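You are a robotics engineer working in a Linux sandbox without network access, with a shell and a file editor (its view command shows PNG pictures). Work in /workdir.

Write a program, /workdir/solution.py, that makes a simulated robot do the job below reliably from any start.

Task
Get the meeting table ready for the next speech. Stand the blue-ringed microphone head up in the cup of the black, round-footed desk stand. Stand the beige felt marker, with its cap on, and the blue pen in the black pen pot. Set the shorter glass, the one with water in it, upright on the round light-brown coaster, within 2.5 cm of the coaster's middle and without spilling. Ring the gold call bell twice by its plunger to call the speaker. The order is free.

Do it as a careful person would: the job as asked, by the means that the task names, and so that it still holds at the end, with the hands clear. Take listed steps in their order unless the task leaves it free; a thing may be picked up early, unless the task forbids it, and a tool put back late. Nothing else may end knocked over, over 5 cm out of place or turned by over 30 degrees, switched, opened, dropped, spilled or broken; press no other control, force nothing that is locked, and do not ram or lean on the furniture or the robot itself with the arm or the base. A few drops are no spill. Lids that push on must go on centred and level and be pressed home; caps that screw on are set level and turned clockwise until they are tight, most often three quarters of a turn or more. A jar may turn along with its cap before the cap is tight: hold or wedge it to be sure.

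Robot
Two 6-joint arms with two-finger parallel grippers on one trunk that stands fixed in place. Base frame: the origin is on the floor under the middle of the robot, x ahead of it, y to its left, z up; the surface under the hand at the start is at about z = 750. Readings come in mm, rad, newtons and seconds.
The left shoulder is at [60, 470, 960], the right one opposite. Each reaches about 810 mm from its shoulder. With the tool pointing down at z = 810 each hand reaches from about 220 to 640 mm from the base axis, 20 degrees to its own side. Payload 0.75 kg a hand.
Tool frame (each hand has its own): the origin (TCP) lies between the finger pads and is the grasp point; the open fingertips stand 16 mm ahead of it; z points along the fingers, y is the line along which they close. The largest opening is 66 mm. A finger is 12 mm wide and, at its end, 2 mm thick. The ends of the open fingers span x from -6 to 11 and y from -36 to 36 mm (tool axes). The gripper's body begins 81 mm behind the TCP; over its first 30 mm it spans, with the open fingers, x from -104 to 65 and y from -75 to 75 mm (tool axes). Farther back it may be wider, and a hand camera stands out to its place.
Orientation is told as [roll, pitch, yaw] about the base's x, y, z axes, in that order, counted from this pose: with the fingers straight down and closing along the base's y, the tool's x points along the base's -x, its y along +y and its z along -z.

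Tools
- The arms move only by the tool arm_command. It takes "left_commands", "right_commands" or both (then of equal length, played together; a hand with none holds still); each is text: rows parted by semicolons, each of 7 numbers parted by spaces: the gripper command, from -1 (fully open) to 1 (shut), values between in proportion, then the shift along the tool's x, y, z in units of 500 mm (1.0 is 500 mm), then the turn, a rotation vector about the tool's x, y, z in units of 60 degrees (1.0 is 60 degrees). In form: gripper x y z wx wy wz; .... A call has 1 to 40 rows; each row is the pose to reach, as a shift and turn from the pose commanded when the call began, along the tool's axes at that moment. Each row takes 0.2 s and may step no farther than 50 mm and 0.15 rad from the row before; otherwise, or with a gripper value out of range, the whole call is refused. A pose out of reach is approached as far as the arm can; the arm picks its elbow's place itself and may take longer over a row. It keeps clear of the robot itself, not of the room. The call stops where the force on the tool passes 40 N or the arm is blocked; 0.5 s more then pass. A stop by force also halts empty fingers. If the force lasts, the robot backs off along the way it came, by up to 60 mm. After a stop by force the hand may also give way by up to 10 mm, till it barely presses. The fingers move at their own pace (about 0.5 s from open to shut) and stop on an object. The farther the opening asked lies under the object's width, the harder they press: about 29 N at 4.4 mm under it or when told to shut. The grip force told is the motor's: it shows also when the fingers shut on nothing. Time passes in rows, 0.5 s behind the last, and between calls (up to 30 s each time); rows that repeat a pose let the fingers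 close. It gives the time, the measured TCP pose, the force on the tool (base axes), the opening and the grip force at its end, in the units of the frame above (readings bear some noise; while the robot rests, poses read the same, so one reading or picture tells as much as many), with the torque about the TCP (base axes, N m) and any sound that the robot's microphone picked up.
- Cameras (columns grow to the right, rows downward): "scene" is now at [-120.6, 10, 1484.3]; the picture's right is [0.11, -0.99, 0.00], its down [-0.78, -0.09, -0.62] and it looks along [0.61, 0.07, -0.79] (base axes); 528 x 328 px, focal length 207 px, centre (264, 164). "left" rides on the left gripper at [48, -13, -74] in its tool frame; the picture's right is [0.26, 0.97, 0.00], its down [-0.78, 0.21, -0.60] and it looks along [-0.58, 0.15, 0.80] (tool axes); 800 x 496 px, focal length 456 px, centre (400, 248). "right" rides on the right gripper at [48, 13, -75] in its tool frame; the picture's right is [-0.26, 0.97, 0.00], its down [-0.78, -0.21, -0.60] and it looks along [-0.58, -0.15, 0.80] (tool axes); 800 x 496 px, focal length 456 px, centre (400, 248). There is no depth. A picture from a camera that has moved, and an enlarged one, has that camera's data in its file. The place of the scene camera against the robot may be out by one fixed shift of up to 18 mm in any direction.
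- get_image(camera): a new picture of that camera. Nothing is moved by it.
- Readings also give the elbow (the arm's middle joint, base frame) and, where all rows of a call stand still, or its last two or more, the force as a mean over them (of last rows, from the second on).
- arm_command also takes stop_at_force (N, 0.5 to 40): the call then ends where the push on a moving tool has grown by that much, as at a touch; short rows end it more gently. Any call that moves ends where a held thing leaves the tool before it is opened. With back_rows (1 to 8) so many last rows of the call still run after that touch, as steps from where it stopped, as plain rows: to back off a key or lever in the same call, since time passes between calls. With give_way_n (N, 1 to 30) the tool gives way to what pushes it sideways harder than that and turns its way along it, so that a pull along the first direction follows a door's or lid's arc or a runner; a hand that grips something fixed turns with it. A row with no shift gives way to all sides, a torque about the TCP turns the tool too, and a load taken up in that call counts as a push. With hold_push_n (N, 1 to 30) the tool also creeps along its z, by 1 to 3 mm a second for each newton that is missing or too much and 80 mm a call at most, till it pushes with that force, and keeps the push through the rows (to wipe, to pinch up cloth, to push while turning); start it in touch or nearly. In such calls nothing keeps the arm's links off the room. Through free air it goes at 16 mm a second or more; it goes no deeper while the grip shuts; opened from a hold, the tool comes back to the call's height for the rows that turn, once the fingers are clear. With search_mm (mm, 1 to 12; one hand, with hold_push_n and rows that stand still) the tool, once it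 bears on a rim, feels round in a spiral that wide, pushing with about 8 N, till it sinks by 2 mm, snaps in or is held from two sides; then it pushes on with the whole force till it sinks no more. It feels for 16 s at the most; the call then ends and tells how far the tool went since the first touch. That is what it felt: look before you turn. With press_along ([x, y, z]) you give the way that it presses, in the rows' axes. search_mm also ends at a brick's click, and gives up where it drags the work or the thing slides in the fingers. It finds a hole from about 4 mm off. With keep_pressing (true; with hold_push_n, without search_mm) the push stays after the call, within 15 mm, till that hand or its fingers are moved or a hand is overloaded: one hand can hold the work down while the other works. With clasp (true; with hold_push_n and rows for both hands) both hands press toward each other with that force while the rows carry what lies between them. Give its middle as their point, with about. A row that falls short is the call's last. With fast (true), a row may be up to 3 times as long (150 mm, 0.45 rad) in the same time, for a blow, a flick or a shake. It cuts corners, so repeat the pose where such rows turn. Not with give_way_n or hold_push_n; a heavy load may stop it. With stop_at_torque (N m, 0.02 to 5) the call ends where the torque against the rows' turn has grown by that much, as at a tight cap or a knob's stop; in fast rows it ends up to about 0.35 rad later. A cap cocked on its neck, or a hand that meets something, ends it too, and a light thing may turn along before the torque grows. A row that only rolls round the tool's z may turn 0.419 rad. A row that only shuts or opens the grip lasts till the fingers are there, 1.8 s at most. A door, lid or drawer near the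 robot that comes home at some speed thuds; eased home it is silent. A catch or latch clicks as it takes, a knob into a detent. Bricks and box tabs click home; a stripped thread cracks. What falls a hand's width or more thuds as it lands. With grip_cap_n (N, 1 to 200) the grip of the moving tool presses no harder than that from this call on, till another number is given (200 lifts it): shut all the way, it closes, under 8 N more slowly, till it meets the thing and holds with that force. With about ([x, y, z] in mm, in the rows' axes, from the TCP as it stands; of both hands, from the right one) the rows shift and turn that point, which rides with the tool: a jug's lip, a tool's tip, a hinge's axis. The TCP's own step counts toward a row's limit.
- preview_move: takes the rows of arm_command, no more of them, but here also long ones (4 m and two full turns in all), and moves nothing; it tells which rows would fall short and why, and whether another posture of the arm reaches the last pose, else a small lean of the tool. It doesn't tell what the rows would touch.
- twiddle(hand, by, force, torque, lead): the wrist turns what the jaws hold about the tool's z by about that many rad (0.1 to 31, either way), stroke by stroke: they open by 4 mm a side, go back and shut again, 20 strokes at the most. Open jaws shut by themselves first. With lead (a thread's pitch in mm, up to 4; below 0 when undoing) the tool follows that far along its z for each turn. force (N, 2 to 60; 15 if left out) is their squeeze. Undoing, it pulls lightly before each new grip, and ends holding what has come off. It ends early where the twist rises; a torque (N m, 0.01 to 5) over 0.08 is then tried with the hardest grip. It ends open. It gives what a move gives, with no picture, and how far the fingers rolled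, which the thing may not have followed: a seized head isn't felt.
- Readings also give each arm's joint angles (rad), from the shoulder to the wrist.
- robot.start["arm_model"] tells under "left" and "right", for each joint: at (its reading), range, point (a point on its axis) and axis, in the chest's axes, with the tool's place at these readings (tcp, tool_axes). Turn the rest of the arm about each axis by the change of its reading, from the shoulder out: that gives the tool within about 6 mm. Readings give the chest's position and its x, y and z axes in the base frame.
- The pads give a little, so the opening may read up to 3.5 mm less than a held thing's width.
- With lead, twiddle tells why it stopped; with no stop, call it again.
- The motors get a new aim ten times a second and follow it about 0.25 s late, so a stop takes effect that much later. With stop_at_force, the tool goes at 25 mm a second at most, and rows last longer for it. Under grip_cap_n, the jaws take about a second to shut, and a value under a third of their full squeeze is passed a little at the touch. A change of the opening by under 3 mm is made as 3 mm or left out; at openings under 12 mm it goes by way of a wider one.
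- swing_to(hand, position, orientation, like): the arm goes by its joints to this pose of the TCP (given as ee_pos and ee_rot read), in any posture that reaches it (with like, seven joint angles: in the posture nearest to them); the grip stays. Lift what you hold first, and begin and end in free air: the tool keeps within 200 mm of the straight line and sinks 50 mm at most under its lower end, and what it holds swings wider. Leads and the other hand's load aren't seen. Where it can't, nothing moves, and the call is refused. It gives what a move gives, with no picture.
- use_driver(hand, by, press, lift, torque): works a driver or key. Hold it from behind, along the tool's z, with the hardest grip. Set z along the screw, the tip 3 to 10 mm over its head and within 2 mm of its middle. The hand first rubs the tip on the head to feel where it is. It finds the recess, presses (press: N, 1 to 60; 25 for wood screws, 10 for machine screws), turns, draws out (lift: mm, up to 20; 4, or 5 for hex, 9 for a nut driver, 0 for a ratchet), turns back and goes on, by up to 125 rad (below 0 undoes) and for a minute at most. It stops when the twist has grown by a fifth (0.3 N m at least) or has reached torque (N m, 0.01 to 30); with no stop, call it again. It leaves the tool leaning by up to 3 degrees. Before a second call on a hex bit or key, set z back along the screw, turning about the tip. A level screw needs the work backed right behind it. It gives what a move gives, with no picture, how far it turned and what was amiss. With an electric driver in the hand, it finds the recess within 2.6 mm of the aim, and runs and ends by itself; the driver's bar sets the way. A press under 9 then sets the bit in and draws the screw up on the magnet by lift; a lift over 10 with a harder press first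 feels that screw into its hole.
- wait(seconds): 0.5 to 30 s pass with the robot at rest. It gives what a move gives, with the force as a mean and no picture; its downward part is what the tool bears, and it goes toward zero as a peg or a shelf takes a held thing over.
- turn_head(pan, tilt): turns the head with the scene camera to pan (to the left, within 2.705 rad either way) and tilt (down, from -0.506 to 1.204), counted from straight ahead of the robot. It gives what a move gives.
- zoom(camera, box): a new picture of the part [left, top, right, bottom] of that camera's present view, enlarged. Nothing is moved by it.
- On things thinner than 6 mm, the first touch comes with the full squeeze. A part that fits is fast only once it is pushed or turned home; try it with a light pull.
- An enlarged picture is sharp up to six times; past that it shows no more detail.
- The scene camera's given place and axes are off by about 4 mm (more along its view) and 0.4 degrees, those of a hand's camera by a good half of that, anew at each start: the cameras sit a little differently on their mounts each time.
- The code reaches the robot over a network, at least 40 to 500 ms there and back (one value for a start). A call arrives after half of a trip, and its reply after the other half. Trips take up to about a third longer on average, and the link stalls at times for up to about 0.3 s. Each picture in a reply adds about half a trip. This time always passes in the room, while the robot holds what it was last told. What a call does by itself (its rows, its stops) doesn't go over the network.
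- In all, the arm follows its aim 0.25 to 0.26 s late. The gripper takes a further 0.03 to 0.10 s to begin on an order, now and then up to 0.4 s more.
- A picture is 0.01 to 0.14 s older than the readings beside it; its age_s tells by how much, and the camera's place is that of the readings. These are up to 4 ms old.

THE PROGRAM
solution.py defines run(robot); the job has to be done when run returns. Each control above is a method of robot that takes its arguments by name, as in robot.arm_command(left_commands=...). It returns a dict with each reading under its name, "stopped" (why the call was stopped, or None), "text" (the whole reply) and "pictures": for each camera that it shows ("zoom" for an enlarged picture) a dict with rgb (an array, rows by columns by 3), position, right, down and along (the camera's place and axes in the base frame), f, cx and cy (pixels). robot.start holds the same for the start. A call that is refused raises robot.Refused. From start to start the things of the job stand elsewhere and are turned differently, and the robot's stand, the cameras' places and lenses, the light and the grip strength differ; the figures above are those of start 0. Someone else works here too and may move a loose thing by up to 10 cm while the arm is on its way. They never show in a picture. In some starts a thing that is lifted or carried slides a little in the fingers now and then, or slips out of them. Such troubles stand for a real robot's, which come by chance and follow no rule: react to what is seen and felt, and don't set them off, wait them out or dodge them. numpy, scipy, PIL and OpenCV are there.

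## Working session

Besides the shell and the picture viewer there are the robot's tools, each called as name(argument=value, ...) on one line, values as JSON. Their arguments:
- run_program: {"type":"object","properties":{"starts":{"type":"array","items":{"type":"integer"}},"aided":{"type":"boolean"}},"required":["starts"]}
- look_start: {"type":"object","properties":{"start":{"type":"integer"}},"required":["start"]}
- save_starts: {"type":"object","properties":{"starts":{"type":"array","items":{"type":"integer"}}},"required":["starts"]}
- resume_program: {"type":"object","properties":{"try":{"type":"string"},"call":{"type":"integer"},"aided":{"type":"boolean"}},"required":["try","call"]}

Start 0 reads:
time_s: 0.0
left_ee_pos: [330.6, 127.1, 1037.9]
left_ee_rot: [0.01, 0.007, -0.002]
left_ft_force: [-0.7, 0.1, 0.4]
left_wrist_torque: [0.0, 0.02, 0.02]
left_width: 66.0
left_finger_force: 0.0
left_joint angles: [0.902, 0.278, 0.0, 1.276, 0.0, 1.6, 0.901]
left_elbow: [146.0, 360.9, 1232.1]
right_ee_pos: [370.1, -194.3, 998.9]
right_ee_rot: [-0.009, 0.008, 0.002]
right_ft_force: [-0.3, -0.3, 0.2]
right_wrist_torque: [-0.01, -0.02, 0.02]
right_width: 66.0
right_finger_force: 0.0
right_joint angles: [0.728, 0.209, 0.0, 1.504, 0.0, 1.44, 0.724]
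right_elbow: [149.9, -390.0, 1240.9]
chest position: [-0.0, 0.0, 960.1]
chest axes: [[1.0, 0.0, 0.0], [0.0, 1.0, 0.0], [0.0, 0.0, 1.0]]
head pan, tilt: [0.115, 0.908]
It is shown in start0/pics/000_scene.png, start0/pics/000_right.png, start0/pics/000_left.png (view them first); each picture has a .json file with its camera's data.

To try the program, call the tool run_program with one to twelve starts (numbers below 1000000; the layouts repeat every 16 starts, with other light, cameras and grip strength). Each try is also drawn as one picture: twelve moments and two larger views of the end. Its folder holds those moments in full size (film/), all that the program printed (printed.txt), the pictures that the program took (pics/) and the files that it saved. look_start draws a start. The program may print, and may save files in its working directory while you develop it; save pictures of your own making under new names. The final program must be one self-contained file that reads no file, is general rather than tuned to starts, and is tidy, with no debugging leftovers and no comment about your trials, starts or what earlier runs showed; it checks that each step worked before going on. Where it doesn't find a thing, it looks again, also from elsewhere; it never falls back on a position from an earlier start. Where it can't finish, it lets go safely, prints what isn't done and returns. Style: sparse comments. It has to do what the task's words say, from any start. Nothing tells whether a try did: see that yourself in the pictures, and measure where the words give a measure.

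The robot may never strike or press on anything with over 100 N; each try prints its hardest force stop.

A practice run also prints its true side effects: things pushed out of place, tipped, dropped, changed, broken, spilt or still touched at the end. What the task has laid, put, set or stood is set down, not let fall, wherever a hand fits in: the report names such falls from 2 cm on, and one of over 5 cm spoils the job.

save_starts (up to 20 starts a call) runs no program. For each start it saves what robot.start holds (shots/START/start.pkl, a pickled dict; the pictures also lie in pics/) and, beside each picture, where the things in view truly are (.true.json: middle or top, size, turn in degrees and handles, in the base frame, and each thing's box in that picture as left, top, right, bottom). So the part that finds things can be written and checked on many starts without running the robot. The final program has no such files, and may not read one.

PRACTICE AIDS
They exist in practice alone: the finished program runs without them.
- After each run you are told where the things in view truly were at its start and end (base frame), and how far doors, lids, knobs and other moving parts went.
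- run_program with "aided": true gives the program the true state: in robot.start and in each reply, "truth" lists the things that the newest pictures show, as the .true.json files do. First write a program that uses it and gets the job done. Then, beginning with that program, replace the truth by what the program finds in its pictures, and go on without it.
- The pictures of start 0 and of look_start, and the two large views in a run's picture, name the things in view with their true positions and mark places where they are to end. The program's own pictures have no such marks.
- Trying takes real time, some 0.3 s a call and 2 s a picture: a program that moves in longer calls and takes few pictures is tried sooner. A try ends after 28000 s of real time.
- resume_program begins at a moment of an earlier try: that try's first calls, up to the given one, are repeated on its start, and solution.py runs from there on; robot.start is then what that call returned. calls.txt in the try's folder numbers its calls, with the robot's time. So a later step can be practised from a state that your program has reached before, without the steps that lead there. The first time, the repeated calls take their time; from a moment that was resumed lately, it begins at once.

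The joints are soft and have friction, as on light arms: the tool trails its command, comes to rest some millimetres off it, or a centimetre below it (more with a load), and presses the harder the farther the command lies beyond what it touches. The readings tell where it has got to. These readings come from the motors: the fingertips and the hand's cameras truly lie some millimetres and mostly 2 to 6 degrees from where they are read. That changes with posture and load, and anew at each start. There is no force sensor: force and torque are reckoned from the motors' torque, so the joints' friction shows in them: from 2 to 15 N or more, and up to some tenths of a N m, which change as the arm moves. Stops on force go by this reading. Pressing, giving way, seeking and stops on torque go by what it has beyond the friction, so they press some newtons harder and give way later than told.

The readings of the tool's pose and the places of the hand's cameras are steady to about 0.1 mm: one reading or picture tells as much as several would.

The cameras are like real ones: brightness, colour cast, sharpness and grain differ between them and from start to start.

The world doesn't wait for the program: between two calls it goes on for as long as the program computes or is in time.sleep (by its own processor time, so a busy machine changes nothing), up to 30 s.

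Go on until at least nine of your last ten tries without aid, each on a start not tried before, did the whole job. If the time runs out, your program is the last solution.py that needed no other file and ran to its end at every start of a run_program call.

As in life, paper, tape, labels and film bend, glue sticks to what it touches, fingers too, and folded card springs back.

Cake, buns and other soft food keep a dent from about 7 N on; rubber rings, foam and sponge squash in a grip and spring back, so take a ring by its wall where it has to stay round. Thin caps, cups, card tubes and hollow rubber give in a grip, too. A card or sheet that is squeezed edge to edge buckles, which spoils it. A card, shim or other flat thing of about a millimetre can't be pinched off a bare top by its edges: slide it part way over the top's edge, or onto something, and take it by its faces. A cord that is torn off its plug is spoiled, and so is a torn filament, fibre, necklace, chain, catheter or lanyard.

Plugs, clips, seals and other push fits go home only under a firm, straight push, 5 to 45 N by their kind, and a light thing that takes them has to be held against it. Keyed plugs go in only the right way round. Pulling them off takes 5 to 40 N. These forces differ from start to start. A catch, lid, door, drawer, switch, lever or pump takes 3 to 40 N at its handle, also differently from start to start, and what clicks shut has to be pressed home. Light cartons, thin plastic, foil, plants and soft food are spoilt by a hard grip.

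```bash
cd /workdir; ls -laR . | head -50; cat start0/pics/*.json; nproc; free -g; python3 -c "import numpy, scipy, cv2, PIL, sys; print(sys.version, numpy.__version__, scipy.__version__, cv2.__version__, PIL.__version__)"; pip list 2>/dev/null
```

```text
.:
total 16
drwxr-xr-x  4 agent agent 4096 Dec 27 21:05 .
drwxr-xr-x 22 root  root  4096 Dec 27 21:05 ..
drwxr-xr-x  2 agent agent 4096 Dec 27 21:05 pics
drwxr-xr-x  3 agent agent 4096 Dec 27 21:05 start0

./pics:
total 8
drwxr-xr-x 2 agent agent 4096 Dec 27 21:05 .
drwxr-xr-x 4 agent agent 4096 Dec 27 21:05 ..

./start0:
total 12
drwxr-xr-x 3 agent agent 4096 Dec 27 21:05 .
drwxr-xr-x 4 agent agent 4096 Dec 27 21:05 ..
drwxr-xr-x 2 agent agent 4096 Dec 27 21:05 pics

./start0/pics:
total 1476
drwxr-xr-x 2 agent agent   4096 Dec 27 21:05 .
drwxr-xr-x 3 agent agent   4096 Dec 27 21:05 ..
-rw-r--r-- 1 agent agent    195 Jan  1  1970 000_left.json
-rw-r--r-- 1 agent agent 622473 Jan  1  1970 000_left.png
-rw-r--r-- 1 agent agent    199 Jan  1  1970 000_right.json
-rw-r--r-- 1 agent agent 573139 Jan  1  1970 000_right.png
-rw-r--r-- 1 agent agent    196 Jan  1  1970 000_scene.json
-rw-r--r-- 1 agent agent 291774 Jan  1  1970 000_scene.png
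{"position": [283.5, 113.8, 1112.8], "right": [-0.2535, 0.9673, 0.0108], "down": [0.779, 0.1975, 0.5952], "along": [0.5735, 0.1593, -0.8035], "f": 456.1, "cx": 400.0, "cy": 248.0, "age_s": 0.126}{"position": [323.2, -180.1, 1074.3], "right": [0.2559, 0.9666, -0.0095], "down": [0.7792, -0.2004, 0.5938], "along": [0.5721, -0.1594, -0.8045], "f": 456.1, "cx": 400.0, "cy": 248.0, "age_s": 0.129}{"position": [-120.6, 10.0, 1484.3], "right": [0.1143, -0.9934, 0.0], "down": [-0.7827, -0.0901, -0.6158], "along": [0.6118, 0.0704, -0.7879], "f": 207.3, "cx": 264.0, "cy": 164.0, "age_s": 0.138}2
               total        used        free      shared  buff/cache   available
Mem:               3           0           3           0           0           3
Swap:              0           0           0
3.13.15 (main, Aug  5 2026, 12:25:43) [GCC 15.3.0] 2.3.5 1.16.1 4.12.0 12.3.0
```

View /workdir/start0/pics/000_scene.png

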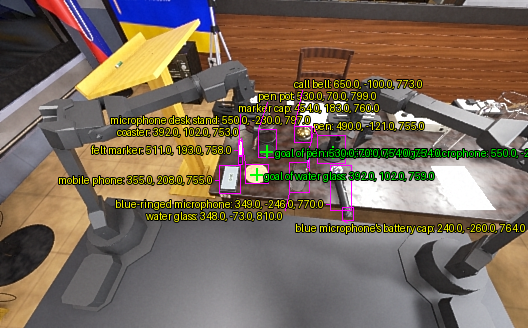

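View /workdir/start0/pics/000_right.png

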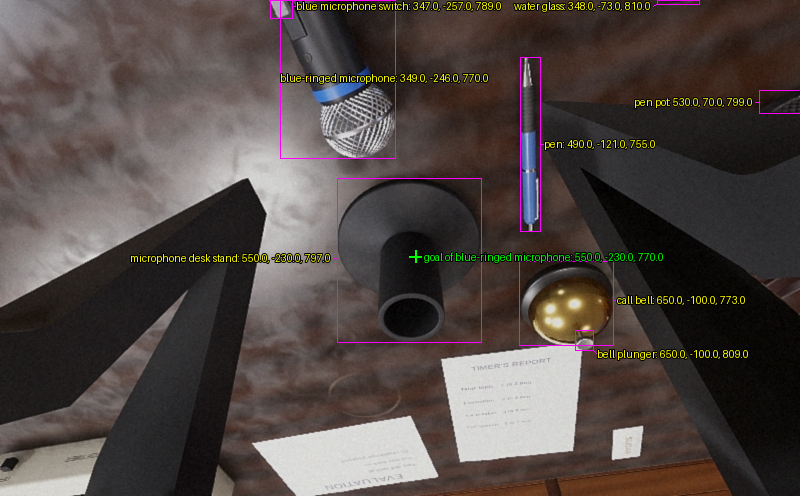

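View /workdir/start0/pics/000_left.png

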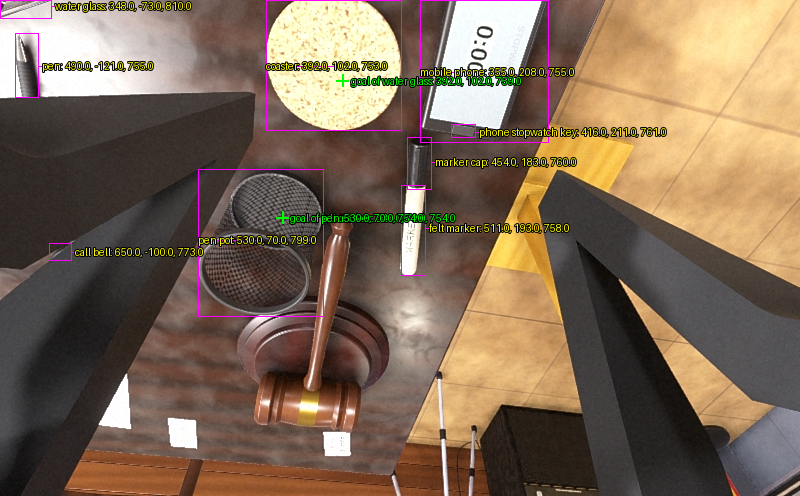

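save_starts(starts=[0,1,2,3,4,5,6,7,8,9,10,11,12,13,14,15])

```text
shots/0: start.pkl, pics/000_scene.true.json, pics/000_right.true.json, pics/000_left.true.json
shots/1: start.pkl, pics/000_scene.true.json, pics/000_right.true.json, pics/000_left.true.json
shots/2: start.pkl, pics/000_scene.true.json, pics/000_right.true.json, pics/000_left.true.json
shots/3: start.pkl, pics/000_scene.true.json, pics/000_right.true.json, pics/000_left.true.json
shots/4: start.pkl, pics/000_scene.true.json, pics/000_right.true.json, pics/000_left.true.json
shots/5: start.pkl, pics/000_scene.true.json, pics/000_right.true.json, pics/000_left.true.json
shots/6: start.pkl, pics/000_scene.true.json, pics/000_right.true.json, pics/000_left.true.json
shots/7: start.pkl, pics/000_scene.true.json, pics/000_right.true.json, pics/000_left.true.json
shots/8: start.pkl, pics/000_scene.true.json, pics/000_right.true.json, pics/000_left.true.json
shots/9: start.pkl, pics/000_scene.true.json, pics/000_right.true.json, pics/000_left.true.json
shots/10: start.pkl, pics/000_scene.true.json, pics/000_right.true.json, pics/000_left.true.json
shots/11: start.pkl, pics/000_scene.true.json, pics/000_right.true.json, pics/000_left.true.json
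shots/12: start.pkl, pics/000_scene.true.json, pics/000_right.true.json, pics/000_left.true.json
shots/13: start.pkl, pics/000_scene.true.json, pics/000_right.true.json, pics/000_left.true.json
shots/14: start.pkl, pics/000_scene.true.json, pics/000_right.true.json, pics/000_left.true.json
shots/15: start.pkl, pics/000_scene.true.json, pics/000_right.true.json, pics/000_left.true.json
```

```bash
cd /workdir; ls shots/0 shots/0/pics; cat shots/0/pics/000_scene.true.json; echo; python3 -c "
import pickle
d=pickle.load(open('shots/0/start.pkl','rb'))
for k,v in d.items():
    if k=='pictures':
        for c,p in v.items(): print(c,{a:(b if a!='rgb' else b.shape) for a,b in p.items()})
    else: print(k,repr(v))
"
```

```text
shots/0:
pics
start.pkl

shots/0/pics:
000_left.json
000_left.png
000_left.true.json
000_right.json
000_right.png
000_right.true.json
000_scene.json
000_scene.png
000_scene.true.json
{"time_s": 0.0, "things": [{"name": "blue-ringed microphone", "centre": [349.0, -246.0, 770.0], "size": [50.0, 50.0, 205.0], "yaw": 91.0, "tilt": 93, "foot_top_z": [731.0, 809.0], "box": [330, 165, 351, 210]}, {"name": "cup of the desk stand", "top": [550.0, -230.0, 770.0], "size": [39.0, 39.0], "yaw": 0.0}, {"name": "felt marker", "centre": [511.0, 193.0, 758.0], "size": [16.0, 16.0, 125.0], "yaw": -79.0, "tilt": 90, "foot_top_z": [748.0, 768.0], "box": [238, 140, 242, 156]}, {"name": "pen pot", "top": [530.0, 70.0, 754.0], "size": [55.0, 55.0], "yaw": 0.0}, {"name": "pen", "centre": [490.0, -121.0, 755.0], "size": [142.0, 12.0, 10.0], "yaw": 177.0, "tilt": 0, "foot_top_z": [750.0, 760.0], "box": [307, 148, 309, 167]}, {"name": "water glass", "centre": [348.0, -73.0, 810.0], "size": [64.0, 62.0, 120.0], "yaw": 121.0, "tilt": 0, "foot_top_z": [750.0, 870.0], "box": [289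, 162, 309, 192]}, {"name": "coaster", "centre": [392.0, 102.0, 753.0], "size": [100.0, 100.0, 6.0], "yaw": 3.0, "tilt": 0, "foot_top_z": [750.0, 756.0], "box": [245, 164, 268, 183]}, {"name": "bell plunger", "centre": [650.0, -100.0, 809.0], "handles": [[650.0, -100.0, 811.0]], "moves": "slides", "axis": [0.0, 0.0, -1.0], "now": -0.0, "shut_open": [0.0, 6.0]}, {"name": "blue microphone switch", "centre": [347.0, -257.0, 789.0], "handles": [[347.0, -257.0, 790.0]], "moves": "slides", "axis": [0.99, 0.13, 0.05], "now": -0.0, "shut_open": [0.0, 10.0]}, {"name": "blue microphone's battery cap", "centre": [240.0, -260.0, 764.0], "size": [33.0, 33.0, 36.0], "yaw": 91.0, "tilt": 93, "foot_top_z": [741.0, 787.0], "box": [342, 207, 353, 220]}, {"name": "mobile phone", "centre": [355.0, 208.0, 755.0], "size": [137.0, 70.0, 10.0], "yaw": 3.0, "tilt": 0, "foot_top_z": [750.0, 760.0], "box": [219, 165, 240, 193]}, {"name": "microphone desk stand", "centre": [550.0, -230.0, 797.0], "size": [124.0, 124.0, 95.0], "yaw": 0.0, "tilt": 0, "foot_top_z": [750.0, 845.0], "box": [317, 135, 345, 163]}, {"name": "phone stopwatch key", "centre": [416.0, 211.0, 761.0], "handles": [[416.0, 211.0, 762.0]], "moves": "slides", "axis": [0.0, 0.0, -1.0], "now": -0.0, "shut_open": [0.0, 1.0]}, {"name": "marker cap", "centre": [454.0, 183.0, 760.0], "size": [19.0, 17.0, 40.0], "yaw": -79.0, "tilt": 90, "foot_top_z": [748.0, 771.0], "box": [238, 155, 242, 164]}, {"name": "pen pot", "centre": [530.0, 70.0, 799.0], "size": [80.0, 80.0, 98.0], "yaw": 0.0, "tilt": 0, "foot_top_z": [750.0, 848.0], "box": [258, 129, 276, 157]}, {"name": "call bell", "centre": [650.0, -100.0, 773.0], "size": [86.0, 86.0, 46.0], "yaw": 0.0, "tilt": 0, "foot_top_z": [750.0, 796.0], "box": [294, 126, 311, 142]}]}
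stopped None
text 'time_s: 0.0\nleft_ee_pos: [330.6, 127.1, 1037.9]\nleft_ee_rot: [0.01, 0.007, -0.002]\nleft_ft_force: [-0.7, 0.1, 0.4]\nleft_wrist_torque: [0.0, 0.02, 0.02]\nleft_width: 66.0\nleft_finger_force: 0.0\nleft_joint angles: [0.902, 0.278, 0.0, 1.276, 0.0, 1.6, 0.901]\nleft_elbow: [146.0, 360.9, 1232.1]\nright_ee_pos: [370.1, -194.3, 998.9]\nright_ee_rot: [-0.009, 0.008, 0.002]\nright_ft_force: [-0.3, -0.3, 0.2]\nright_wrist_torque: [-0.01, -0.02, 0.02]\nright_width: 66.0\nright_finger_force: 0.0\nright_joint angles: [0.728, 0.209, 0.0, 1.504, 0.0, 1.44, 0.724]\nright_elbow: [149.9, -390.0, 1240.9]\nchest position: [-0.0, 0.0, 960.1]\nchest axes: [[1.0, 0.0, 0.0], [0.0, 1.0, 0.0], [0.0, 0.0, 1.0]]\nhead pan, tilt: [0.115, 0.908]'
time_s 0.0
left_ee_pos [330.6, 127.1, 1037.9]
left_ee_rot [0.01, 0.007, -0.002]
left_ft_force [-0.7, 0.1, 0.4]
left_wrist_torque [0.0, 0.02, 0.02]
left_width 66.0
left_finger_force 0.0
left_joint angles [0.902, 0.278, 0.0, 1.276, 0.0, 1.6, 0.901]
left_elbow [146.0, 360.9, 1232.1]
right_ee_pos [370.1, -194.3, 998.9]
right_ee_rot [-0.009, 0.008, 0.002]
right_ft_force [-0.3, -0.3, 0.2]
right_wrist_torque [-0.01, -0.02, 0.02]
right_width 66.0
right_finger_force 0.0
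right_joint angles [0.728, 0.209, 0.0, 1.504, 0.0, 1.44, 0.724]
right_elbow [149.9, -390.0, 1240.9]
chest position [-0.0, 0.0, 960.1]
chest axes [[1.0, 0.0, 0.0], [0.0, 1.0, 0.0], [0.0, 0.0, 1.0]]
head pan, tilt [0.115, 0.908]
scene {'position': array([-120.6,   10. , 1484.3]), 'right': array([ 0.1143, -0.9934,  0.    ]), 'down': array([-0.7827, -0.0901, -0.6158]), 'along': array([ 0.6118,  0.0704, -0.7879]), 'f': 207.3, 'cx': 264.0, 'cy': 164.0, 'age_s': 0.138, 'rgb': (328, 528, 3)}
right {'position': array([ 323.2, -180.1, 1074.3]), 'right': array([ 0.2559,  0.9666, -0.0095]), 'down': array([ 0.7792, -0.2004,  0.5938]), 'along': array([ 0.5721, -0.1594, -0.8045]), 'f': 456.1, 'cx': 400.0, 'cy': 248.0, 'age_s': 0.129, 'rgb': (496, 800, 3)}
left {'position': array([ 283.5,  113.8, 1112.8]), 'right': array([-0.2535,  0.9673,  0.0108]), 'down': array([0.779 , 0.1975, 0.5952]), 'along': array([ 0.5735,  0.1593, -0.8035]), 'f': 456.1, 'cx': 400.0, 'cy': 248.0, 'age_s': 0.126, 'rgb': (496, 800, 3)}
arm_model {'left': {'at': [0.90268, 0.27733, 0.0, 1.27618, -0.00052, 1.60047, 0.90076], 'range': [[-3.05433, 3.05433], [-1.81514, 1.22173], [0.0, 0.0], [0.03491, 3.10669], [-3.05433, 3.05433], [-1.8326, 2.19911], [-3.05433, 3.05433]], 'point': [[60.0, 470.0, -48.0], [60.0, 470.0, 0.0], [60.0, 470.0, 0.0], [146.4, 360.6, 272.2], [270.3, 203.6, 275.7], [332.2, 125.1, 277.4], [331.4, 126.2, 172.7]], 'axis': [[0.0, 0.0, -1.0], [0.785, 0.6195, 0.0], [0.0, 0.0, 0.0], [0.785, 0.6195, 0.0], [-0.6194, 0.7849, -0.0172], [0.785, 0.6195, 0.0005], [0.0073, -0.0101, 0.9999]], 'slides': [False, False, False, False, False, False, False], 'tcp': [330.8, 127.1, 77.7], 'tool_axes': [[-1.0, 0.0011, 0.0066], [0.0012, 0.9999, 0.0101], [-0.0065, 0.0101, -0.9999]]}, 'right': {'at': [0.7271, 0.20857, 0.0,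 1.50447, -0.00017, 1.44025, 0.72501], 'range': [[-3.05433, 3.05433], [-1.81514, 1.22173], [0.0, 0.0], [0.03491, 3.10669], [-3.05433, 3.05433], [-1.8326, 2.19911], [-3.05433, 3.05433]], 'point': [[60.0, -470.0, -48.1], [60.0, -470.0, 0.0], [60.0, -470.0, 0.0], [149.9, -390.0, 281.2], [297.8, -258.4, 252.8], [371.8, -192.6, 238.6], [370.9, -193.4, 133.9]], 'axis': [[0.0, 0.0, 1.0], [-0.6648, 0.7471, 0.0], [0.0, 0.0, 0.0], [-0.6648, 0.7471, 0.0], [0.7395, 0.658, -0.1418], [-0.6648, 0.747, -0.0002], [-0.0087, -0.008, -0.9999]], 'slides': [False, False, False, False, False, False, False], 'tcp': [370.1, -194.2, 38.9], 'tool_axes': [[-1.0, -0.0014, 0.0079], [-0.0015, 1.0, -0.008], [-0.0079, -0.008, -0.9999]]}}
```

```bash
cd /workdir; mkdir -p tmp; cat > tmp/dump.py <<'E'
import json,pickle,glob,numpy as np
for s in range(16):
    th={}
    for c in ['scene','left','right']:
        for t in json.load(open(f'shots/{s}/pics/000_{c}.true.json'))['things']:
            th[t['name']+('_top' if 'top' in t else '')]=t
    d=pickle.load(open(f'shots/{s}/start.pkl','rb'))
    print('---',s,d['left_ee_pos'],d['right_ee_pos'],d['chest position'],d['head pan, tilt'], d['pictures']['scene']['position'],d['pictures']['scene']['f'],d['pictures']['left']['f'],d['pictures']['right']['f'])
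    for k,t in sorted(th.items()):
        print('   ',k,t.get('centre',t.get('top')),t.get('size'),t.get('yaw'),t.get('tilt'),t.get('foot_top_z'),t.get('axis',''))
E
python3 tmp/dump.py
```

```text
--- 0 [330.6, 127.1, 1037.9] [370.1, -194.3, 998.9] [-0.0, 0.0, 960.1] [0.115, 0.908] [-120.6   10.  1484.3] 207.3 456.1 456.1
    bell plunger [650.0, -100.0, 809.0] None None None None [0.0, 0.0, -1.0]
    blue microphone switch [347.0, -257.0, 789.0] None None None None [0.99, 0.13, 0.05]
    blue microphone's battery cap [240.0, -260.0, 764.0] [33.0, 33.0, 36.0] 91.0 93 [741.0, 787.0] 
    blue-ringed microphone [349.0, -246.0, 770.0] [50.0, 50.0, 205.0] 91.0 93 [731.0, 809.0] 
    call bell [650.0, -100.0, 773.0] [86.0, 86.0, 46.0] 0.0 0 [750.0, 796.0] 
    coaster [392.0, 102.0, 753.0] [100.0, 100.0, 6.0] 3.0 0 [750.0, 756.0] 
    cup of the desk stand_top [550.0, -230.0, 770.0] [39.0, 39.0] 0.0 None None 
    felt marker [511.0, 193.0, 758.0] [16.0, 16.0, 125.0] -79.0 90 [748.0, 768.0] 
    marker cap [454.0, 183.0, 760.0] [19.0, 17.0, 40.0] -79.0 90 [748.0, 771.0] 
    microphone desk stand [550.0, -230.0, 797.0] [124.0, 124.0, 95.0] 0.0 0 [750.0, 845.0] 
    mobile phone [355.0, 208.0, 755.0] [137.0, 70.0, 10.0] 3.0 0 [750.0, 760.0] 
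    pen [490.0, -121.0, 755.0] [142.0, 12.0, 10.0] 177.0 0 [750.0, 760.0] 
    pen pot [530.0, 70.0, 799.0] [80.0, 80.0, 98.0] 0.0 0 [750.0, 848.0] 
    pen pot_top [530.0, 70.0, 754.0] [55.0, 55.0] 0.0 None None 
    phone stopwatch key [416.0, 211.0, 761.0] None None None None [0.0, 0.0, -1.0]
    water glass [348.0, -73.0, 810.0] [64.0, 62.0, 120.0] 121.0 0 [750.0, 870.0] 
--- 1 [338.3, 104.2, 1002.4] [315.3, -161.9, 1045.4] [0.1, 0.1, 959.9] [0.234, 0.93] [-123.9   19.8 1482.4] 212.5 456.1 456.1
    bell plunger [650.0, -100.0, 809.0] None None None None [0.0, 0.0, -1.0]
    blue microphone switch [347.0, -257.0, 789.0] None None None None [0.99, 0.13, 0.05]
    blue microphone's battery cap [240.0, -260.0, 764.0] [33.0, 33.0, 36.0] 91.0 93 [741.0, 787.0] 
    blue-ringed microphone [349.0, -246.0, 770.0] [50.0, 50.0, 205.0] 91.0 93 [731.0, 809.0] 
    coaster [338.0, 5.0, 753.0] [100.0, 100.0, 6.0] 81.0 0 [750.0, 756.0] 
    cup of the desk stand_top [550.0, -230.0, 770.0] [39.0, 39.0] 0.0 None None 
    felt marker [511.0, 193.0, 758.0] [16.0, 16.0, 125.0] -79.0 90 [748.0, 768.0] 
    marker cap [454.0, 183.0, 760.0] [19.0, 17.0, 40.0] -79.0 90 [748.0, 771.0] 
    microphone desk stand [550.0, -230.0, 797.0] [124.0, 124.0, 95.0] 0.0 0 [750.0, 845.0] 
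    mobile phone [355.0, 208.0, 755.0] [137.0, 70.0, 10.0] 3.0 0 [750.0, 760.0] 
    pen [528.0, -53.0, 755.0] [142.0, 12.0, 10.0] 122.0 0 [750.0, 760.0] 
    pen pot [530.0, 70.0, 799.0] [80.0, 80.0, 98.0] 0.0 0 [750.0, 848.0] 
    pen pot_top [530.0, 70.0, 754.0] [55.0, 55.0] 0.0 None None 
    phone stopwatch key [416.0, 211.0, 761.0] None None None None [0.0, 0.0, -1.0]
    water glass [355.0, -117.0, 810.0] [64.0, 62.0, 120.0] -134.0 0 [750.0, 870.0] 
    wooden gavel [646.0, 130.0, 786.0] [252.0, 110.0, 56.0] 0.0 12 [733.0, 839.0] 
--- 2 [335.5, 115.6, 1051.4] [376.5, -181.9, 1003.8] [-0.2, 0.0, 959.9] [0.094, 1.004] [-127.6    7.5 1476.3] 228.3 456.1 456.1
    bell plunger [650.0, -100.0, 809.0] None None None None [0.0, 0.0, -1.0]
    blue microphone switch [347.0, -257.0, 789.0] None None None None [0.99, 0.13, 0.05]
    blue microphone's battery cap [240.0, -260.0, 764.0] [33.0, 33.0, 36.0] 91.0 93 [741.0, 787.0] 
    blue-ringed microphone [349.0, -246.0, 770.0] [50.0, 50.0, 205.0] 91.0 93 [731.0, 809.0] 
    call bell [650.0, -100.0, 773.0] [86.0, 86.0, 46.0] 0.0 0 [750.0, 796.0] 
    coaster [321.0, 105.0, 753.0] [100.0, 100.0, 6.0] -178.0 0 [750.0, 756.0] 
    cup of the desk stand_top [550.0, -230.0, 770.0] [39.0, 39.0] 0.0 None None 
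    felt marker [511.0, 193.0, 758.0] [16.0, 16.0, 125.0] -79.0 90 [748.0, 768.0] 
    marker cap [454.0, 183.0, 760.0] [19.0, 17.0, 40.0] -79.0 90 [748.0, 771.0] 
    microphone desk stand [550.0, -230.0, 797.0] [124.0, 124.0, 95.0] 0.0 0 [750.0, 845.0] 
    mobile phone [355.0, 208.0, 755.0] [137.0, 70.0, 10.0] 3.0 0 [750.0, 760.0] 
    pen [555.0, -66.0, 755.0] [142.0, 12.0, 10.0] -89.0 0 [750.0, 760.0] 
    pen pot [440.0, 78.0, 799.0] [80.0, 80.0, 98.0] -97.0 0 [750.0, 848.0] 
    phone stopwatch key [416.0, 211.0, 761.0] None None None None [0.0, 0.0, -1.0]
    water glass [351.0, -24.0, 810.0] [64.0, 62.0, 120.0] 23.0 0 [750.0, 870.0] 
--- 3 [351.4, 41.3, 974.6] [366.6, -264.3, 1092.4] [0.0, -0.0, 960.0] [-0.307, 0.744] [-114.2  -29.3 1499.4] 250.4 456.1 456.1
    bell plunger [650.0, -150.0, 809.0] None None None None [0.0, 0.0, -1.0]
    blue microphone's battery cap [240.0, -310.0, 764.0] [33.0, 33.0, 36.0] 91.0 93 [741.0, 787.0] 
    blue-ringed microphone [349.0, -296.0, 770.0] [50.0, 50.0, 205.0] 91.0 93 [731.0, 809.0] 
    call bell [650.0, -150.0, 773.0] [86.0, 86.0, 46.0] 0.0 0 [750.0, 796.0] 
    coaster [391.0, 33.0, 753.0] [100.0, 100.0, 6.0] -113.0 0 [750.0, 756.0] 
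    cup of the desk stand_top [550.0, -280.0, 770.0] [39.0, 39.0] 0.0 None None 
    felt marker [511.0, 143.0, 758.0] [16.0, 16.0, 125.0] -79.0 90 [748.0, 768.0] 
    marker cap [454.0, 133.0, 760.0] [19.0, 17.0, 40.0] -79.0 90 [748.0, 771.0] 
    microphone desk stand [550.0, -280.0, 797.0] [124.0, 124.0, 95.0] 0.0 0 [750.0, 845.0] 
    mobile phone [355.0, 158.0, 755.0] [137.0, 70.0, 10.0] 3.0 0 [750.0, 760.0] 
    pen [546.0, -143.0, 755.0] [142.0, 12.0, 10.0] 128.0 0 [750.0, 760.0] 
    pen pot [530.0, 20.0, 799.0] [80.0, 80.0, 98.0] 0.0 0 [750.0, 848.0] 
    pen pot_top [530.0, 20.0, 754.0] [55.0, 55.0] 0.0 None None 
    phone stopwatch key [416.0, 161.0, 761.0] None None None None [0.0, 0.0, -1.0]
    water glass [332.0, -81.0, 810.0] [64.0, 62.0, 120.0] 88.0 0 [750.0, 870.0] 
    wooden gavel [646.0, 80.0, 786.0] [252.0, 110.0, 56.0] 0.0 12 [733.0, 839.0] 
--- 4 [338.1, 105.7, 1004.4] [420.0, -247.3, 1008.6] [-0.0, -0.0, 960.1] [-0.363, 0.829] [-120.8  -32.7 1491.4] 223.4 456.1 456.1
    blue microphone's battery cap [240.0, -260.0, 764.0] [33.0, 33.0, 36.0] 91.0 93 [741.0, 787.0] 
    blue-ringed microphone [349.0, -246.0, 770.0] [50.0, 50.0, 205.0] 91.0 93 [731.0, 809.0] 
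    call bell [650.0, -100.0, 773.0] [86.0, 86.0, 46.0] 0.0 0 [750.0, 796.0] 
    coaster [420.0, 66.0, 753.0] [100.0, 100.0, 6.0] -3.0 0 [750.0, 756.0] 
    cup of the desk stand_top [550.0, -230.0, 770.0] [39.0, 39.0] 0.0 None None 
    felt marker [511.0, 193.0, 758.0] [16.0, 16.0, 125.0] -79.0 90 [748.0, 768.0] 
    marker cap [454.0, 183.0, 760.0] [19.0, 17.0, 40.0] -79.0 90 [748.0, 771.0] 
    microphone desk stand [550.0, -230.0, 797.0] [124.0, 124.0, 95.0] 0.0 0 [750.0, 845.0] 
    mobile phone [355.0, 208.0, 755.0] [137.0, 70.0, 10.0] 3.0 0 [750.0, 760.0] 
    pen [516.0, -90.0, 755.0] [142.0, 12.0, 10.0] -138.0 0 [750.0, 760.0] 
    pen pot [530.0, 70.0, 799.0] [80.0, 80.0, 98.0] 0.0 0 [750.0, 848.0] 
    pen pot_top [530.0, 70.0, 754.0] [55.0, 55.0] 0.0 None None 
    phone stopwatch key [416.0, 211.0, 761.0] None None None None [0.0, 0.0, -1.0]
    water glass [391.0, -94.0, 810.0] [64.0, 62.0, 120.0] 42.0 0 [750.0, 870.0] 
    wooden gavel [646.0, 130.0, 786.0] [252.0, 110.0, 56.0] 0.0 12 [733.0, 839.0] 
--- 5 [282.5, 65.5, 1049.2] [428.9, -258.1, 1017.4] [0.1, -0.0, 960.1] [-0.017, 0.803] [-113.2   -1.5 1493.8] 196.5 456.1 456.1
    bell plunger [650.0, -100.0, 809.0] None None None None [0.0, 0.0, -1.0]
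    blue microphone's battery cap [240.0, -260.0, 764.0] [33.0, 33.0, 36.0] 91.0 93 [741.0, 787.0] 
    blue-ringed microphone [349.0, -246.0, 770.0] [50.0, 50.0, 205.0] 91.0 93 [731.0, 809.0] 
    call bell [650.0, -100.0, 773.0] [86.0, 86.0, 46.0] 0.0 0 [750.0, 796.0] 
    coaster [419.0, 34.0, 753.0] [100.0, 100.0, 6.0] 90.0 0 [750.0, 756.0] 
    cup of the desk stand_top [550.0, -230.0, 770.0] [39.0, 39.0] 0.0 None None 
    felt marker [511.0, 193.0, 758.0] [16.0, 16.0, 125.0] -79.0 90 [748.0, 768.0] 
    marker cap [454.0, 183.0, 760.0] [19.0, 17.0, 40.0] -79.0 90 [748.0, 771.0] 
    microphone desk stand [550.0, -230.0, 797.0] [124.0, 124.0, 95.0] 0.0 0 [750.0, 845.0] 
    mobile phone [355.0, 208.0, 755.0] [137.0, 70.0, 10.0] 3.0 0 [750.0, 760.0] 
    pen [555.0, -65.0, 755.0] [142.0, 12.0, 10.0] 82.0 0 [750.0, 760.0] 
    pen pot [530.0, 70.0, 799.0] [80.0, 80.0, 98.0] 0.0 0 [750.0, 848.0] 
    pen pot_top [530.0, 70.0, 754.0] [55.0, 55.0] 0.0 None None 
    phone stopwatch key [416.0, 211.0, 761.0] None None None None [0.0, 0.0, -1.0]
    water glass [343.0, -127.0, 810.0] [64.0, 62.0, 120.0] 104.0 0 [750.0, 870.0] 
--- 6 [350.0, 51.5, 974.8] [411.7, -251.9, 1032.5] [-0.2, 0.1, 959.8] [-0.414, 0.749] [-118.1  -39.  1499. ] 264.0 456.1 456.1
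    bell plunger [700.0, -150.0, 809.0] None None None None [0.0, 0.0, -1.0]
    blue microphone switch [397.0, -307.0, 789.0] None None None None [0.99, 0.13, 0.05]
    blue microphone's battery cap [290.0, -310.0, 764.0] [33.0, 33.0, 36.0] 91.0 93 [741.0, 787.0] 
    blue-ringed microphone [399.0, -296.0, 770.0] [50.0, 50.0, 205.0] 91.0 93 [731.0, 809.0] 
    call bell [700.0, -150.0, 773.0] [86.0, 86.0, 46.0] 0.0 0 [750.0, 796.0] 
    coaster [439.0, 20.0, 753.0] [100.0, 100.0, 6.0] -105.0 0 [750.0, 756.0] 
    cup of the desk stand_top [600.0, -280.0, 770.0] [39.0, 39.0] 0.0 None None 
    felt marker [561.0, 143.0, 758.0] [16.0, 16.0, 125.0] -79.0 90 [748.0, 768.0] 
    marker cap [504.0, 133.0, 760.0] [19.0, 17.0, 40.0] -79.0 90 [748.0, 771.0] 
    microphone desk stand [600.0, -280.0, 797.0] [124.0, 124.0, 95.0] 0.0 0 [750.0, 845.0] 
    mobile phone [405.0, 158.0, 755.0] [137.0, 70.0, 10.0] 3.0 0 [750.0, 760.0] 
    pen [595.0, -70.0, 755.0] [142.0, 12.0, 10.0] -180.0 0 [750.0, 760.0] 
    pen pot [580.0, 20.0, 799.0] [80.0, 80.0, 98.0] 0.0 0 [750.0, 848.0] 
    pen pot_top [580.0, 20.0, 754.0] [55.0, 55.0] 0.0 None None 
    phone stopwatch key [466.0, 161.0, 761.0] None None None None [0.0, 0.0, -1.0]
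    water glass [355.0, -100.0, 810.0] [64.0, 62.0, 120.0] -2.0 0 [750.0, 870.0] 
--- 7 [347.9, 66.1, 974.7] [352.9, -304.8, 1065.0] [0.0, 0.1, 960.0] [-0.25, 0.85] [-118.9  -22.4 1489.5] 227.8 456.1 456.1
    bell plunger [650.0, -150.0, 809.0] None None None None [0.0, 0.0, -1.0]
    blue microphone's battery cap [240.0, -310.0, 764.0] [33.0, 33.0, 36.0] 91.0 93 [741.0, 787.0] 
    blue-ringed microphone [349.0, -296.0, 770.0] [50.0, 50.0, 205.0] 91.0 93 [731.0, 809.0] 
    call bell [650.0, -150.0, 773.0] [86.0, 86.0, 46.0] 0.0 0 [750.0, 796.0] 
    coaster [386.0, -18.0, 753.0] [100.0, 100.0, 6.0] 170.0 0 [750.0, 756.0] 
    cup of the desk stand_top [550.0, -280.0, 770.0] [39.0, 39.0] 0.0 None None 
    felt marker [511.0, 143.0, 758.0] [16.0, 16.0, 125.0] -79.0 90 [748.0, 768.0] 
    marker cap [454.0, 133.0, 760.0] [19.0, 17.0, 40.0] -79.0 90 [748.0, 771.0] 
    microphone desk stand [550.0, -280.0, 797.0] [124.0, 124.0, 95.0] 0.0 0 [750.0, 845.0] 
    mobile phone [355.0, 158.0, 755.0] [137.0, 70.0, 10.0] 3.0 0 [750.0, 760.0] 
    pen [501.0, -143.0, 755.0] [142.0, 12.0, 10.0] -10.0 0 [750.0, 760.0] 
    pen pot [530.0, 20.0, 799.0] [80.0, 80.0, 98.0] 0.0 0 [750.0, 848.0] 
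    pen pot_top [530.0, 20.0, 754.0] [55.0, 55.0] 0.0 None None 
    phone stopwatch key [416.0, 161.0, 761.0] None None None None [0.0, 0.0, -1.0]
    water glass [340.0, -173.0, 810.0] [64.0, 62.0, 120.0] 51.0 0 [750.0, 870.0] 
    wooden gavel [646.0, 80.0, 786.0] [252.0, 110.0, 56.0] 0.0 12 [733.0, 839.0] 
--- 8 [282.2, 66.0, 1050.1] [358.2, -215.7, 1060.5] [0.0, 0.0, 959.9] [-0.103, 1.002] [-127.5   -8.2 1476.5] 224.6 456.1 456.1
    blue microphone's battery cap [240.0, -260.0, 764.0] [33.0, 33.0, 36.0] 91.0 93 [741.0, 787.0] 
    blue-ringed microphone [349.0, -246.0, 770.0] [50.0, 50.0, 205.0] 91.0 93 [731.0, 809.0] 
    call bell [650.0, -100.0, 773.0] [86.0, 86.0, 46.0] 0.0 0 [750.0, 796.0] 
    coaster [361.0, 54.0, 753.0] [100.0, 100.0, 6.0] -58.0 0 [750.0, 756.0] 
    cup of the desk stand_top [550.0, -230.0, 770.0] [39.0, 39.0] 0.0 None None 
    felt marker [511.0, 193.0, 758.0] [16.0, 16.0, 125.0] -79.0 90 [748.0, 768.0] 
    marker cap [454.0, 183.0, 760.0] [19.0, 17.0, 40.0] -79.0 90 [748.0, 771.0] 
    microphone desk stand [550.0, -230.0, 797.0] [124.0, 124.0, 95.0] 0.0 0 [750.0, 845.0] 
    mobile phone [355.0, 208.0, 755.0] [137.0, 70.0, 10.0] 3.0 0 [750.0, 760.0] 
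    pen [520.0, -122.0, 755.0] [142.0, 12.0, 10.0] -171.0 0 [750.0, 760.0] 
    pen pot [530.0, 70.0, 799.0] [80.0, 80.0, 98.0] 0.0 0 [750.0, 848.0] 
    pen pot_top [530.0, 70.0, 754.0] [55.0, 55.0] 0.0 None None 
    phone stopwatch key [416.0, 211.0, 761.0] None None None None [0.0, 0.0, -1.0]
    water glass [334.0, -125.0, 810.0] [64.0, 62.0, 120.0] -92.0 0 [750.0, 870.0] 
--- 9 [342.9, 88.9, 1017.7] [311.3, -170.0, 1072.0] [-0.0, 0.1, 959.9] [0.182, 0.899] [-120.9   15.9 1485. ] 259.7 456.1 456.1
    bell plunger [650.0, -100.0, 809.0] None None None None [0.0, 0.0, -1.0]
    blue microphone switch [347.0, -257.0, 789.0] None None None None [0.99, 0.13, 0.05]
    blue microphone's battery cap [240.0, -260.0, 764.0] [33.0, 33.0, 36.0] 91.0 93 [741.0, 787.0] 
    blue-ringed microphone [349.0, -246.0, 770.0] [50.0, 50.0, 205.0] 91.0 93 [731.0, 809.0] 
    call bell [650.0, -100.0, 773.0] [86.0, 86.0, 46.0] 0.0 0 [750.0, 796.0] 
    coaster [330.0, 52.0, 753.0] [100.0, 100.0, 6.0] 144.0 0 [750.0, 756.0] 
    cup of the desk stand_top [550.0, -230.0, 770.0] [39.0, 39.0] 0.0 None None 
    felt marker [511.0, 193.0, 758.0] [16.0, 16.0, 125.0] -79.0 90 [748.0, 768.0] 
    marker cap [454.0, 183.0, 760.0] [19.0, 17.0, 40.0] -79.0 90 [748.0, 771.0] 
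    microphone desk stand [550.0, -230.0, 797.0] [124.0, 124.0, 95.0] 0.0 0 [750.0, 845.0] 
    mobile phone [355.0, 208.0, 755.0] [137.0, 70.0, 10.0] 3.0 0 [750.0, 760.0] 
    pen [459.0, -88.0, 755.0] [142.0, 12.0, 10.0] -17.0 0 [750.0, 760.0] 
    pen pot [530.0, 70.0, 799.0] [80.0, 80.0, 98.0] 0.0 0 [750.0, 848.0] 
    phone stopwatch key [416.0, 211.0, 761.0] None None None None [0.0, 0.0, -1.0]
    water glass [313.0, -85.0, 810.0] [64.0, 62.0, 120.0] -47.0 0 [750.0, 870.0] 
    wooden gavel [646.0, 130.0, 786.0] [252.0, 110.0, 56.0] 0.0 12 [733.0, 839.0] 
--- 10 [329.4, 129.0, 996.4] [296.7, -193.4, 1104.4] [-0.1, -0.3, 959.9] [0.222, 0.834] [-117.3   20.3 1490.9] 224.7 456.1 456.1
    bell plunger [650.0, -100.0, 809.0] None None None None [0.0, 0.0, -1.0]
    blue microphone switch [347.0, -257.0, 789.0] None None None None [0.99, 0.13, 0.05]
    blue microphone's battery cap [240.0, -260.0, 764.0] [33.0, 33.0, 36.0] 91.0 93 [741.0, 787.0] 
    blue-ringed microphone [349.0, -246.0, 770.0] [50.0, 50.0, 205.0] 91.0 93 [731.0, 809.0] 
    coaster [329.0, 50.0, 753.0] [100.0, 100.0, 6.0] -144.0 0 [750.0, 756.0] 
    cup of the desk stand_top [550.0, -230.0, 770.0] [39.0, 39.0] 0.0 None None 
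    felt marker [511.0, 193.0, 758.0] [16.0, 16.0, 125.0] -79.0 90 [748.0, 768.0] 
    marker cap [454.0, 183.0, 760.0] [19.0, 17.0, 40.0] -79.0 90 [748.0, 771.0] 
    microphone desk stand [550.0, -230.0, 797.0] [124.0, 124.0, 95.0] 0.0 0 [750.0, 845.0] 
    mobile phone [355.0, 208.0, 755.0] [137.0, 70.0, 10.0] 3.0 0 [750.0, 760.0] 
    pen [501.0, -66.0, 755.0] [142.0, 12.0, 10.0] -116.0 0 [750.0, 760.0] 
    pen pot [530.0, 70.0, 799.0] [80.0, 80.0, 98.0] 0.0 0 [750.0, 848.0] 
    phone stopwatch key [416.0, 211.0, 761.0] None None None None [0.0, 0.0, -1.0]
    water glass [342.0, -108.0, 810.0] [64.0, 62.0, 120.0] 125.0 0 [750.0, 870.0] 
    wooden gavel [646.0, 130.0, 786.0] [252.0, 110.0, 56.0] 0.0 12 [733.0, 839.0] 
--- 11 [282.2, 67.0, 1053.9] [310.9, -170.9, 1083.7] [-0.0, -0.0, 960.1] [-0.44, 0.866] [-125.8  -38.3 1487.9] 230.7 456.1 456.1
    bell plunger [650.0, -150.0, 809.0] None None None None [0.0, 0.0, -1.0]
    blue microphone switch [347.0, -307.0, 789.0] None None None None [0.99, 0.13, 0.05]
    blue microphone's battery cap [240.0, -310.0, 764.0] [33.0, 33.0, 36.0] 91.0 93 [741.0, 787.0] 
    blue-ringed microphone [349.0, -296.0, 770.0] [50.0, 50.0, 205.0] 91.0 93 [731.0, 809.0] 
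    coaster [344.0, 35.0, 753.0] [100.0, 100.0, 6.0] 158.0 0 [750.0, 756.0] 
    cup of the desk stand_top [550.0, -280.0, 770.0] [39.0, 39.0] 0.0 None None 
    felt marker [511.0, 143.0, 758.0] [16.0, 16.0, 125.0] -79.0 90 [748.0, 768.0] 
    marker cap [454.0, 133.0, 760.0] [19.0, 17.0, 40.0] -79.0 90 [748.0, 771.0] 
    microphone desk stand [550.0, -280.0, 797.0] [124.0, 124.0, 95.0] 0.0 0 [750.0, 845.0] 
    mobile phone [355.0, 158.0, 755.0] [137.0, 70.0, 10.0] 3.0 0 [750.0, 760.0] 
    pen [564.0, -134.0, 755.0] [142.0, 12.0, 10.0] -102.0 0 [750.0, 760.0] 
    pen pot [530.0, 20.0, 799.0] [80.0, 80.0, 98.0] 0.0 0 [750.0, 848.0] 
    pen pot_top [530.0, 20.0, 754.0] [55.0, 55.0] 0.0 None None 
    phone stopwatch key [416.0, 161.0, 761.0] None None None None [0.0, 0.0, -1.0]
    water glass [311.0, -84.0, 810.0] [64.0, 62.0, 120.0] -16.0 0 [750.0, 870.0] 
--- 12 [344.4, 80.6, 975.2] [301.7, -185.9, 1084.3] [0.0, 0.2, 960.1] [-0.246, 0.995] [-128.9  -19.7 1477. ] 247.3 456.1 456.1
    bell plunger [650.0, -100.0, 809.0] None None None None [0.0, 0.0, -1.0]
    blue microphone switch [347.0, -257.0, 789.0] None None None None [0.99, 0.13, 0.05]
    blue microphone's battery cap [240.0, -260.0, 764.0] [33.0, 33.0, 36.0] 91.0 93 [741.0, 787.0] 
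    blue-ringed microphone [349.0, -246.0, 770.0] [50.0, 50.0, 205.0] 91.0 93 [731.0, 809.0] 
    call bell [650.0, -100.0, 773.0] [86.0, 86.0, 46.0] 0.0 0 [750.0, 796.0] 
    coaster [415.0, 61.0, 753.0] [100.0, 100.0, 6.0] 92.0 0 [750.0, 756.0] 
    cup of the desk stand_top [550.0, -230.0, 770.0] [39.0, 39.0] 0.0 None None 
    felt marker [511.0, 193.0, 758.0] [16.0, 16.0, 125.0] -79.0 90 [748.0, 768.0] 
    marker cap [454.0, 183.0, 760.0] [19.0, 17.0, 40.0] -79.0 90 [748.0, 771.0] 
    microphone desk stand [550.0, -230.0, 797.0] [124.0, 124.0, 95.0] 0.0 0 [750.0, 845.0] 
    mobile phone [355.0, 208.0, 755.0] [137.0, 70.0, 10.0] 3.0 0 [750.0, 760.0] 
    pen [531.0, -98.0, 755.0] [142.0, 12.0, 10.0] -138.0 0 [750.0, 760.0] 
    pen pot [530.0, 70.0, 799.0] [80.0, 80.0, 98.0] 0.0 0 [750.0, 848.0] 
    pen pot_top [530.0, 70.0, 754.0] [55.0, 55.0] 0.0 None None 
    phone stopwatch key [416.0, 211.0, 761.0] None None None None [0.0, 0.0, -1.0]
    water glass [340.0, -66.0, 810.0] [64.0, 62.0, 120.0] 162.0 0 [750.0, 870.0] 
--- 13 [347.0, 70.2, 995.8] [321.3, -147.9, 1020.6] [0.1, 0.0, 960.0] [-0.176, 0.963] [-125.4  -14.6 1479.5] 269.4 456.1 456.1
    bell plunger [650.0, -100.0, 809.0] None None None None [0.0, 0.0, -1.0]
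    blue microphone switch [347.0, -257.0, 789.0] None None None None [0.99, 0.13, 0.05]
    blue microphone's battery cap [240.0, -260.0, 764.0] [33.0, 33.0, 36.0] 91.0 93 [741.0, 787.0] 
    blue-ringed microphone [349.0, -246.0, 770.0] [50.0, 50.0, 205.0] 91.0 93 [731.0, 809.0] 
    call bell [650.0, -100.0, 773.0] [86.0, 86.0, 46.0] 0.0 0 [750.0, 796.0] 
    coaster [361.0, 16.0, 753.0] [100.0, 100.0, 6.0] -172.0 0 [750.0, 756.0] 
    cup of the desk stand_top [550.0, -230.0, 770.0] [39.0, 39.0] 0.0 None None 
    felt marker [511.0, 193.0, 758.0] [16.0, 16.0, 125.0] -79.0 90 [748.0, 768.0] 
    marker cap [454.0, 183.0, 760.0] [19.0, 17.0, 40.0] -79.0 90 [748.0, 771.0] 
    microphone desk stand [550.0, -230.0, 797.0] [124.0, 124.0, 95.0] 0.0 0 [750.0, 845.0] 
    mobile phone [355.0, 208.0, 755.0] [137.0, 70.0, 10.0] 3.0 0 [750.0, 760.0] 
    pen [508.0, -10.0, 755.0] [142.0, 12.0, 10.0] -3.0 0 [750.0, 760.0] 
    pen pot [530.0, 70.0, 799.0] [80.0, 80.0, 98.0] 0.0 0 [750.0, 848.0] 
    pen pot_top [530.0, 70.0, 754.0] [55.0, 55.0] 0.0 None None 
    phone stopwatch key [416.0, 211.0, 761.0] None None None None [0.0, 0.0, -1.0]
    water glass [422.0, -150.0, 810.0] [64.0, 62.0, 120.0] -1.0 0 [750.0, 870.0] 
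--- 14 [351.3, 43.5, 1016.4] [344.6, -237.2, 1075.3] [-0.0, -0.1, 959.9] [0.098, 0.73] [-109.4    9.6 1500.8] 204.9 456.1 456.1
    bell plunger [650.0, -150.0, 809.0] None None None None [0.0, 0.0, -1.0]
    blue microphone switch [347.0, -307.0, 789.0] None None None None [0.99, 0.13, 0.05]
    blue microphone's battery cap [240.0, -310.0, 764.0] [33.0, 33.0, 36.0] 91.0 93 [741.0, 787.0] 
    blue-ringed microphone [349.0, -296.0, 770.0] [50.0, 50.0, 205.0] 91.0 93 [731.0, 809.0] 
    call bell [650.0, -150.0, 773.0] [86.0, 86.0, 46.0] 0.0 0 [750.0, 796.0] 
    coaster [361.0, 24.0, 753.0] [100.0, 100.0, 6.0] 132.0 0 [750.0, 756.0] 
    cup of the desk stand_top [550.0, -280.0, 770.0] [39.0, 39.0] 0.0 None None 
    felt marker [511.0, 143.0, 758.0] [16.0, 16.0, 125.0] -79.0 90 [748.0, 768.0] 
    marker cap [454.0, 133.0, 760.0] [19.0, 17.0, 40.0] -79.0 90 [748.0, 771.0] 
    microphone desk stand [550.0, -280.0, 797.0] [124.0, 124.0, 95.0] 0.0 0 [750.0, 845.0] 
    mobile phone [355.0, 158.0, 755.0] [137.0, 70.0, 10.0] 3.0 0 [750.0, 760.0] 
    pen [463.0, -176.0, 755.0] [142.0, 12.0, 10.0] 5.0 0 [750.0, 760.0] 
    pen pot [530.0, 20.0, 799.0] [80.0, 80.0, 98.0] 0.0 0 [750.0, 848.0] 
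    phone stopwatch key [416.0, 161.0, 761.0] None None None None [0.0, 0.0, -1.0]
    water glass [485.0, -85.0, 810.0] [64.0, 62.0, 120.0] -92.0 0 [750.0, 870.0] 
    wooden gavel [646.0, 80.0, 786.0] [252.0, 110.0, 56.0] 0.0 12 [733.0, 839.0] 
--- 15 [278.7, 82.3, 1062.2] [260.0, -128.7, 1077.0] [0.1, 0.0, 960.1] [-0.264, 1.049] [-133.5  -19.8 1472.7] 220.6 456.1 456.1
    bell plunger [650.0, -100.0, 809.0] None None None None [0.0, 0.0, -1.0]
    blue microphone switch [347.0, -257.0, 789.0] None None None None [0.99, 0.13, 0.05]
    blue microphone's battery cap [240.0, -260.0, 764.0] [33.0, 33.0, 36.0] 91.0 93 [741.0, 787.0] 
    blue-ringed microphone [349.0, -246.0, 770.0] [50.0, 50.0, 205.0] 91.0 93 [731.0, 809.0] 
    coaster [375.0, 90.0, 753.0] [100.0, 100.0, 6.0] 90.0 0 [750.0, 756.0] 
    cup of the desk stand_top [550.0, -230.0, 770.0] [39.0, 39.0] 0.0 None None 
    felt marker [511.0, 193.0, 758.0] [16.0, 16.0, 125.0] -79.0 90 [748.0, 768.0] 
    marker cap [454.0, 183.0, 760.0] [19.0, 17.0, 40.0] -79.0 90 [748.0, 771.0] 
    microphone desk stand [550.0, -230.0, 797.0] [124.0, 124.0, 95.0] 0.0 0 [750.0, 845.0] 
    mobile phone [355.0, 208.0, 755.0] [137.0, 70.0, 10.0] 3.0 0 [750.0, 760.0] 
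    pen [487.0, -87.0, 755.0] [142.0, 12.0, 10.0] 114.0 0 [750.0, 760.0] 
    pen pot [530.0, 70.0, 799.0] [80.0, 80.0, 98.0] 0.0 0 [750.0, 848.0] 
    pen pot_top [530.0, 70.0, 754.0] [55.0, 55.0] 0.0 None None 
    phone stopwatch key [416.0, 211.0, 761.0] None None None None [0.0, 0.0, -1.0]
    water glass [369.0, -72.0, 810.0] [64.0, 62.0, 120.0] 42.0 0 [750.0, 870.0] 
```

```bash
cd /workdir; cat > tmp/mont.py <<'E'
import pickle,numpy as np,cv2
ims=[]
for s in range(16):
    d=pickle.load(open(f'shots/{s}/start.pkl','rb'))
    im=d['pictures']['scene']['rgb'][70:250,170:410]
    im=cv2.resize(im,None,fx=2,fy=2,interpolation=cv2.INTER_CUBIC)
    cv2.putText(im,str(s),(5,25),0,0.9,(255,255,0),2)
    ims.append(im)
M=np.vstack([np.hstack(ims[i*4:i*4+4]) for i in range(4)])
cv2.imwrite('tmp/m.png',M[...,::-1])
E
python3 tmp/mont.py
```

```text
(no output)
```

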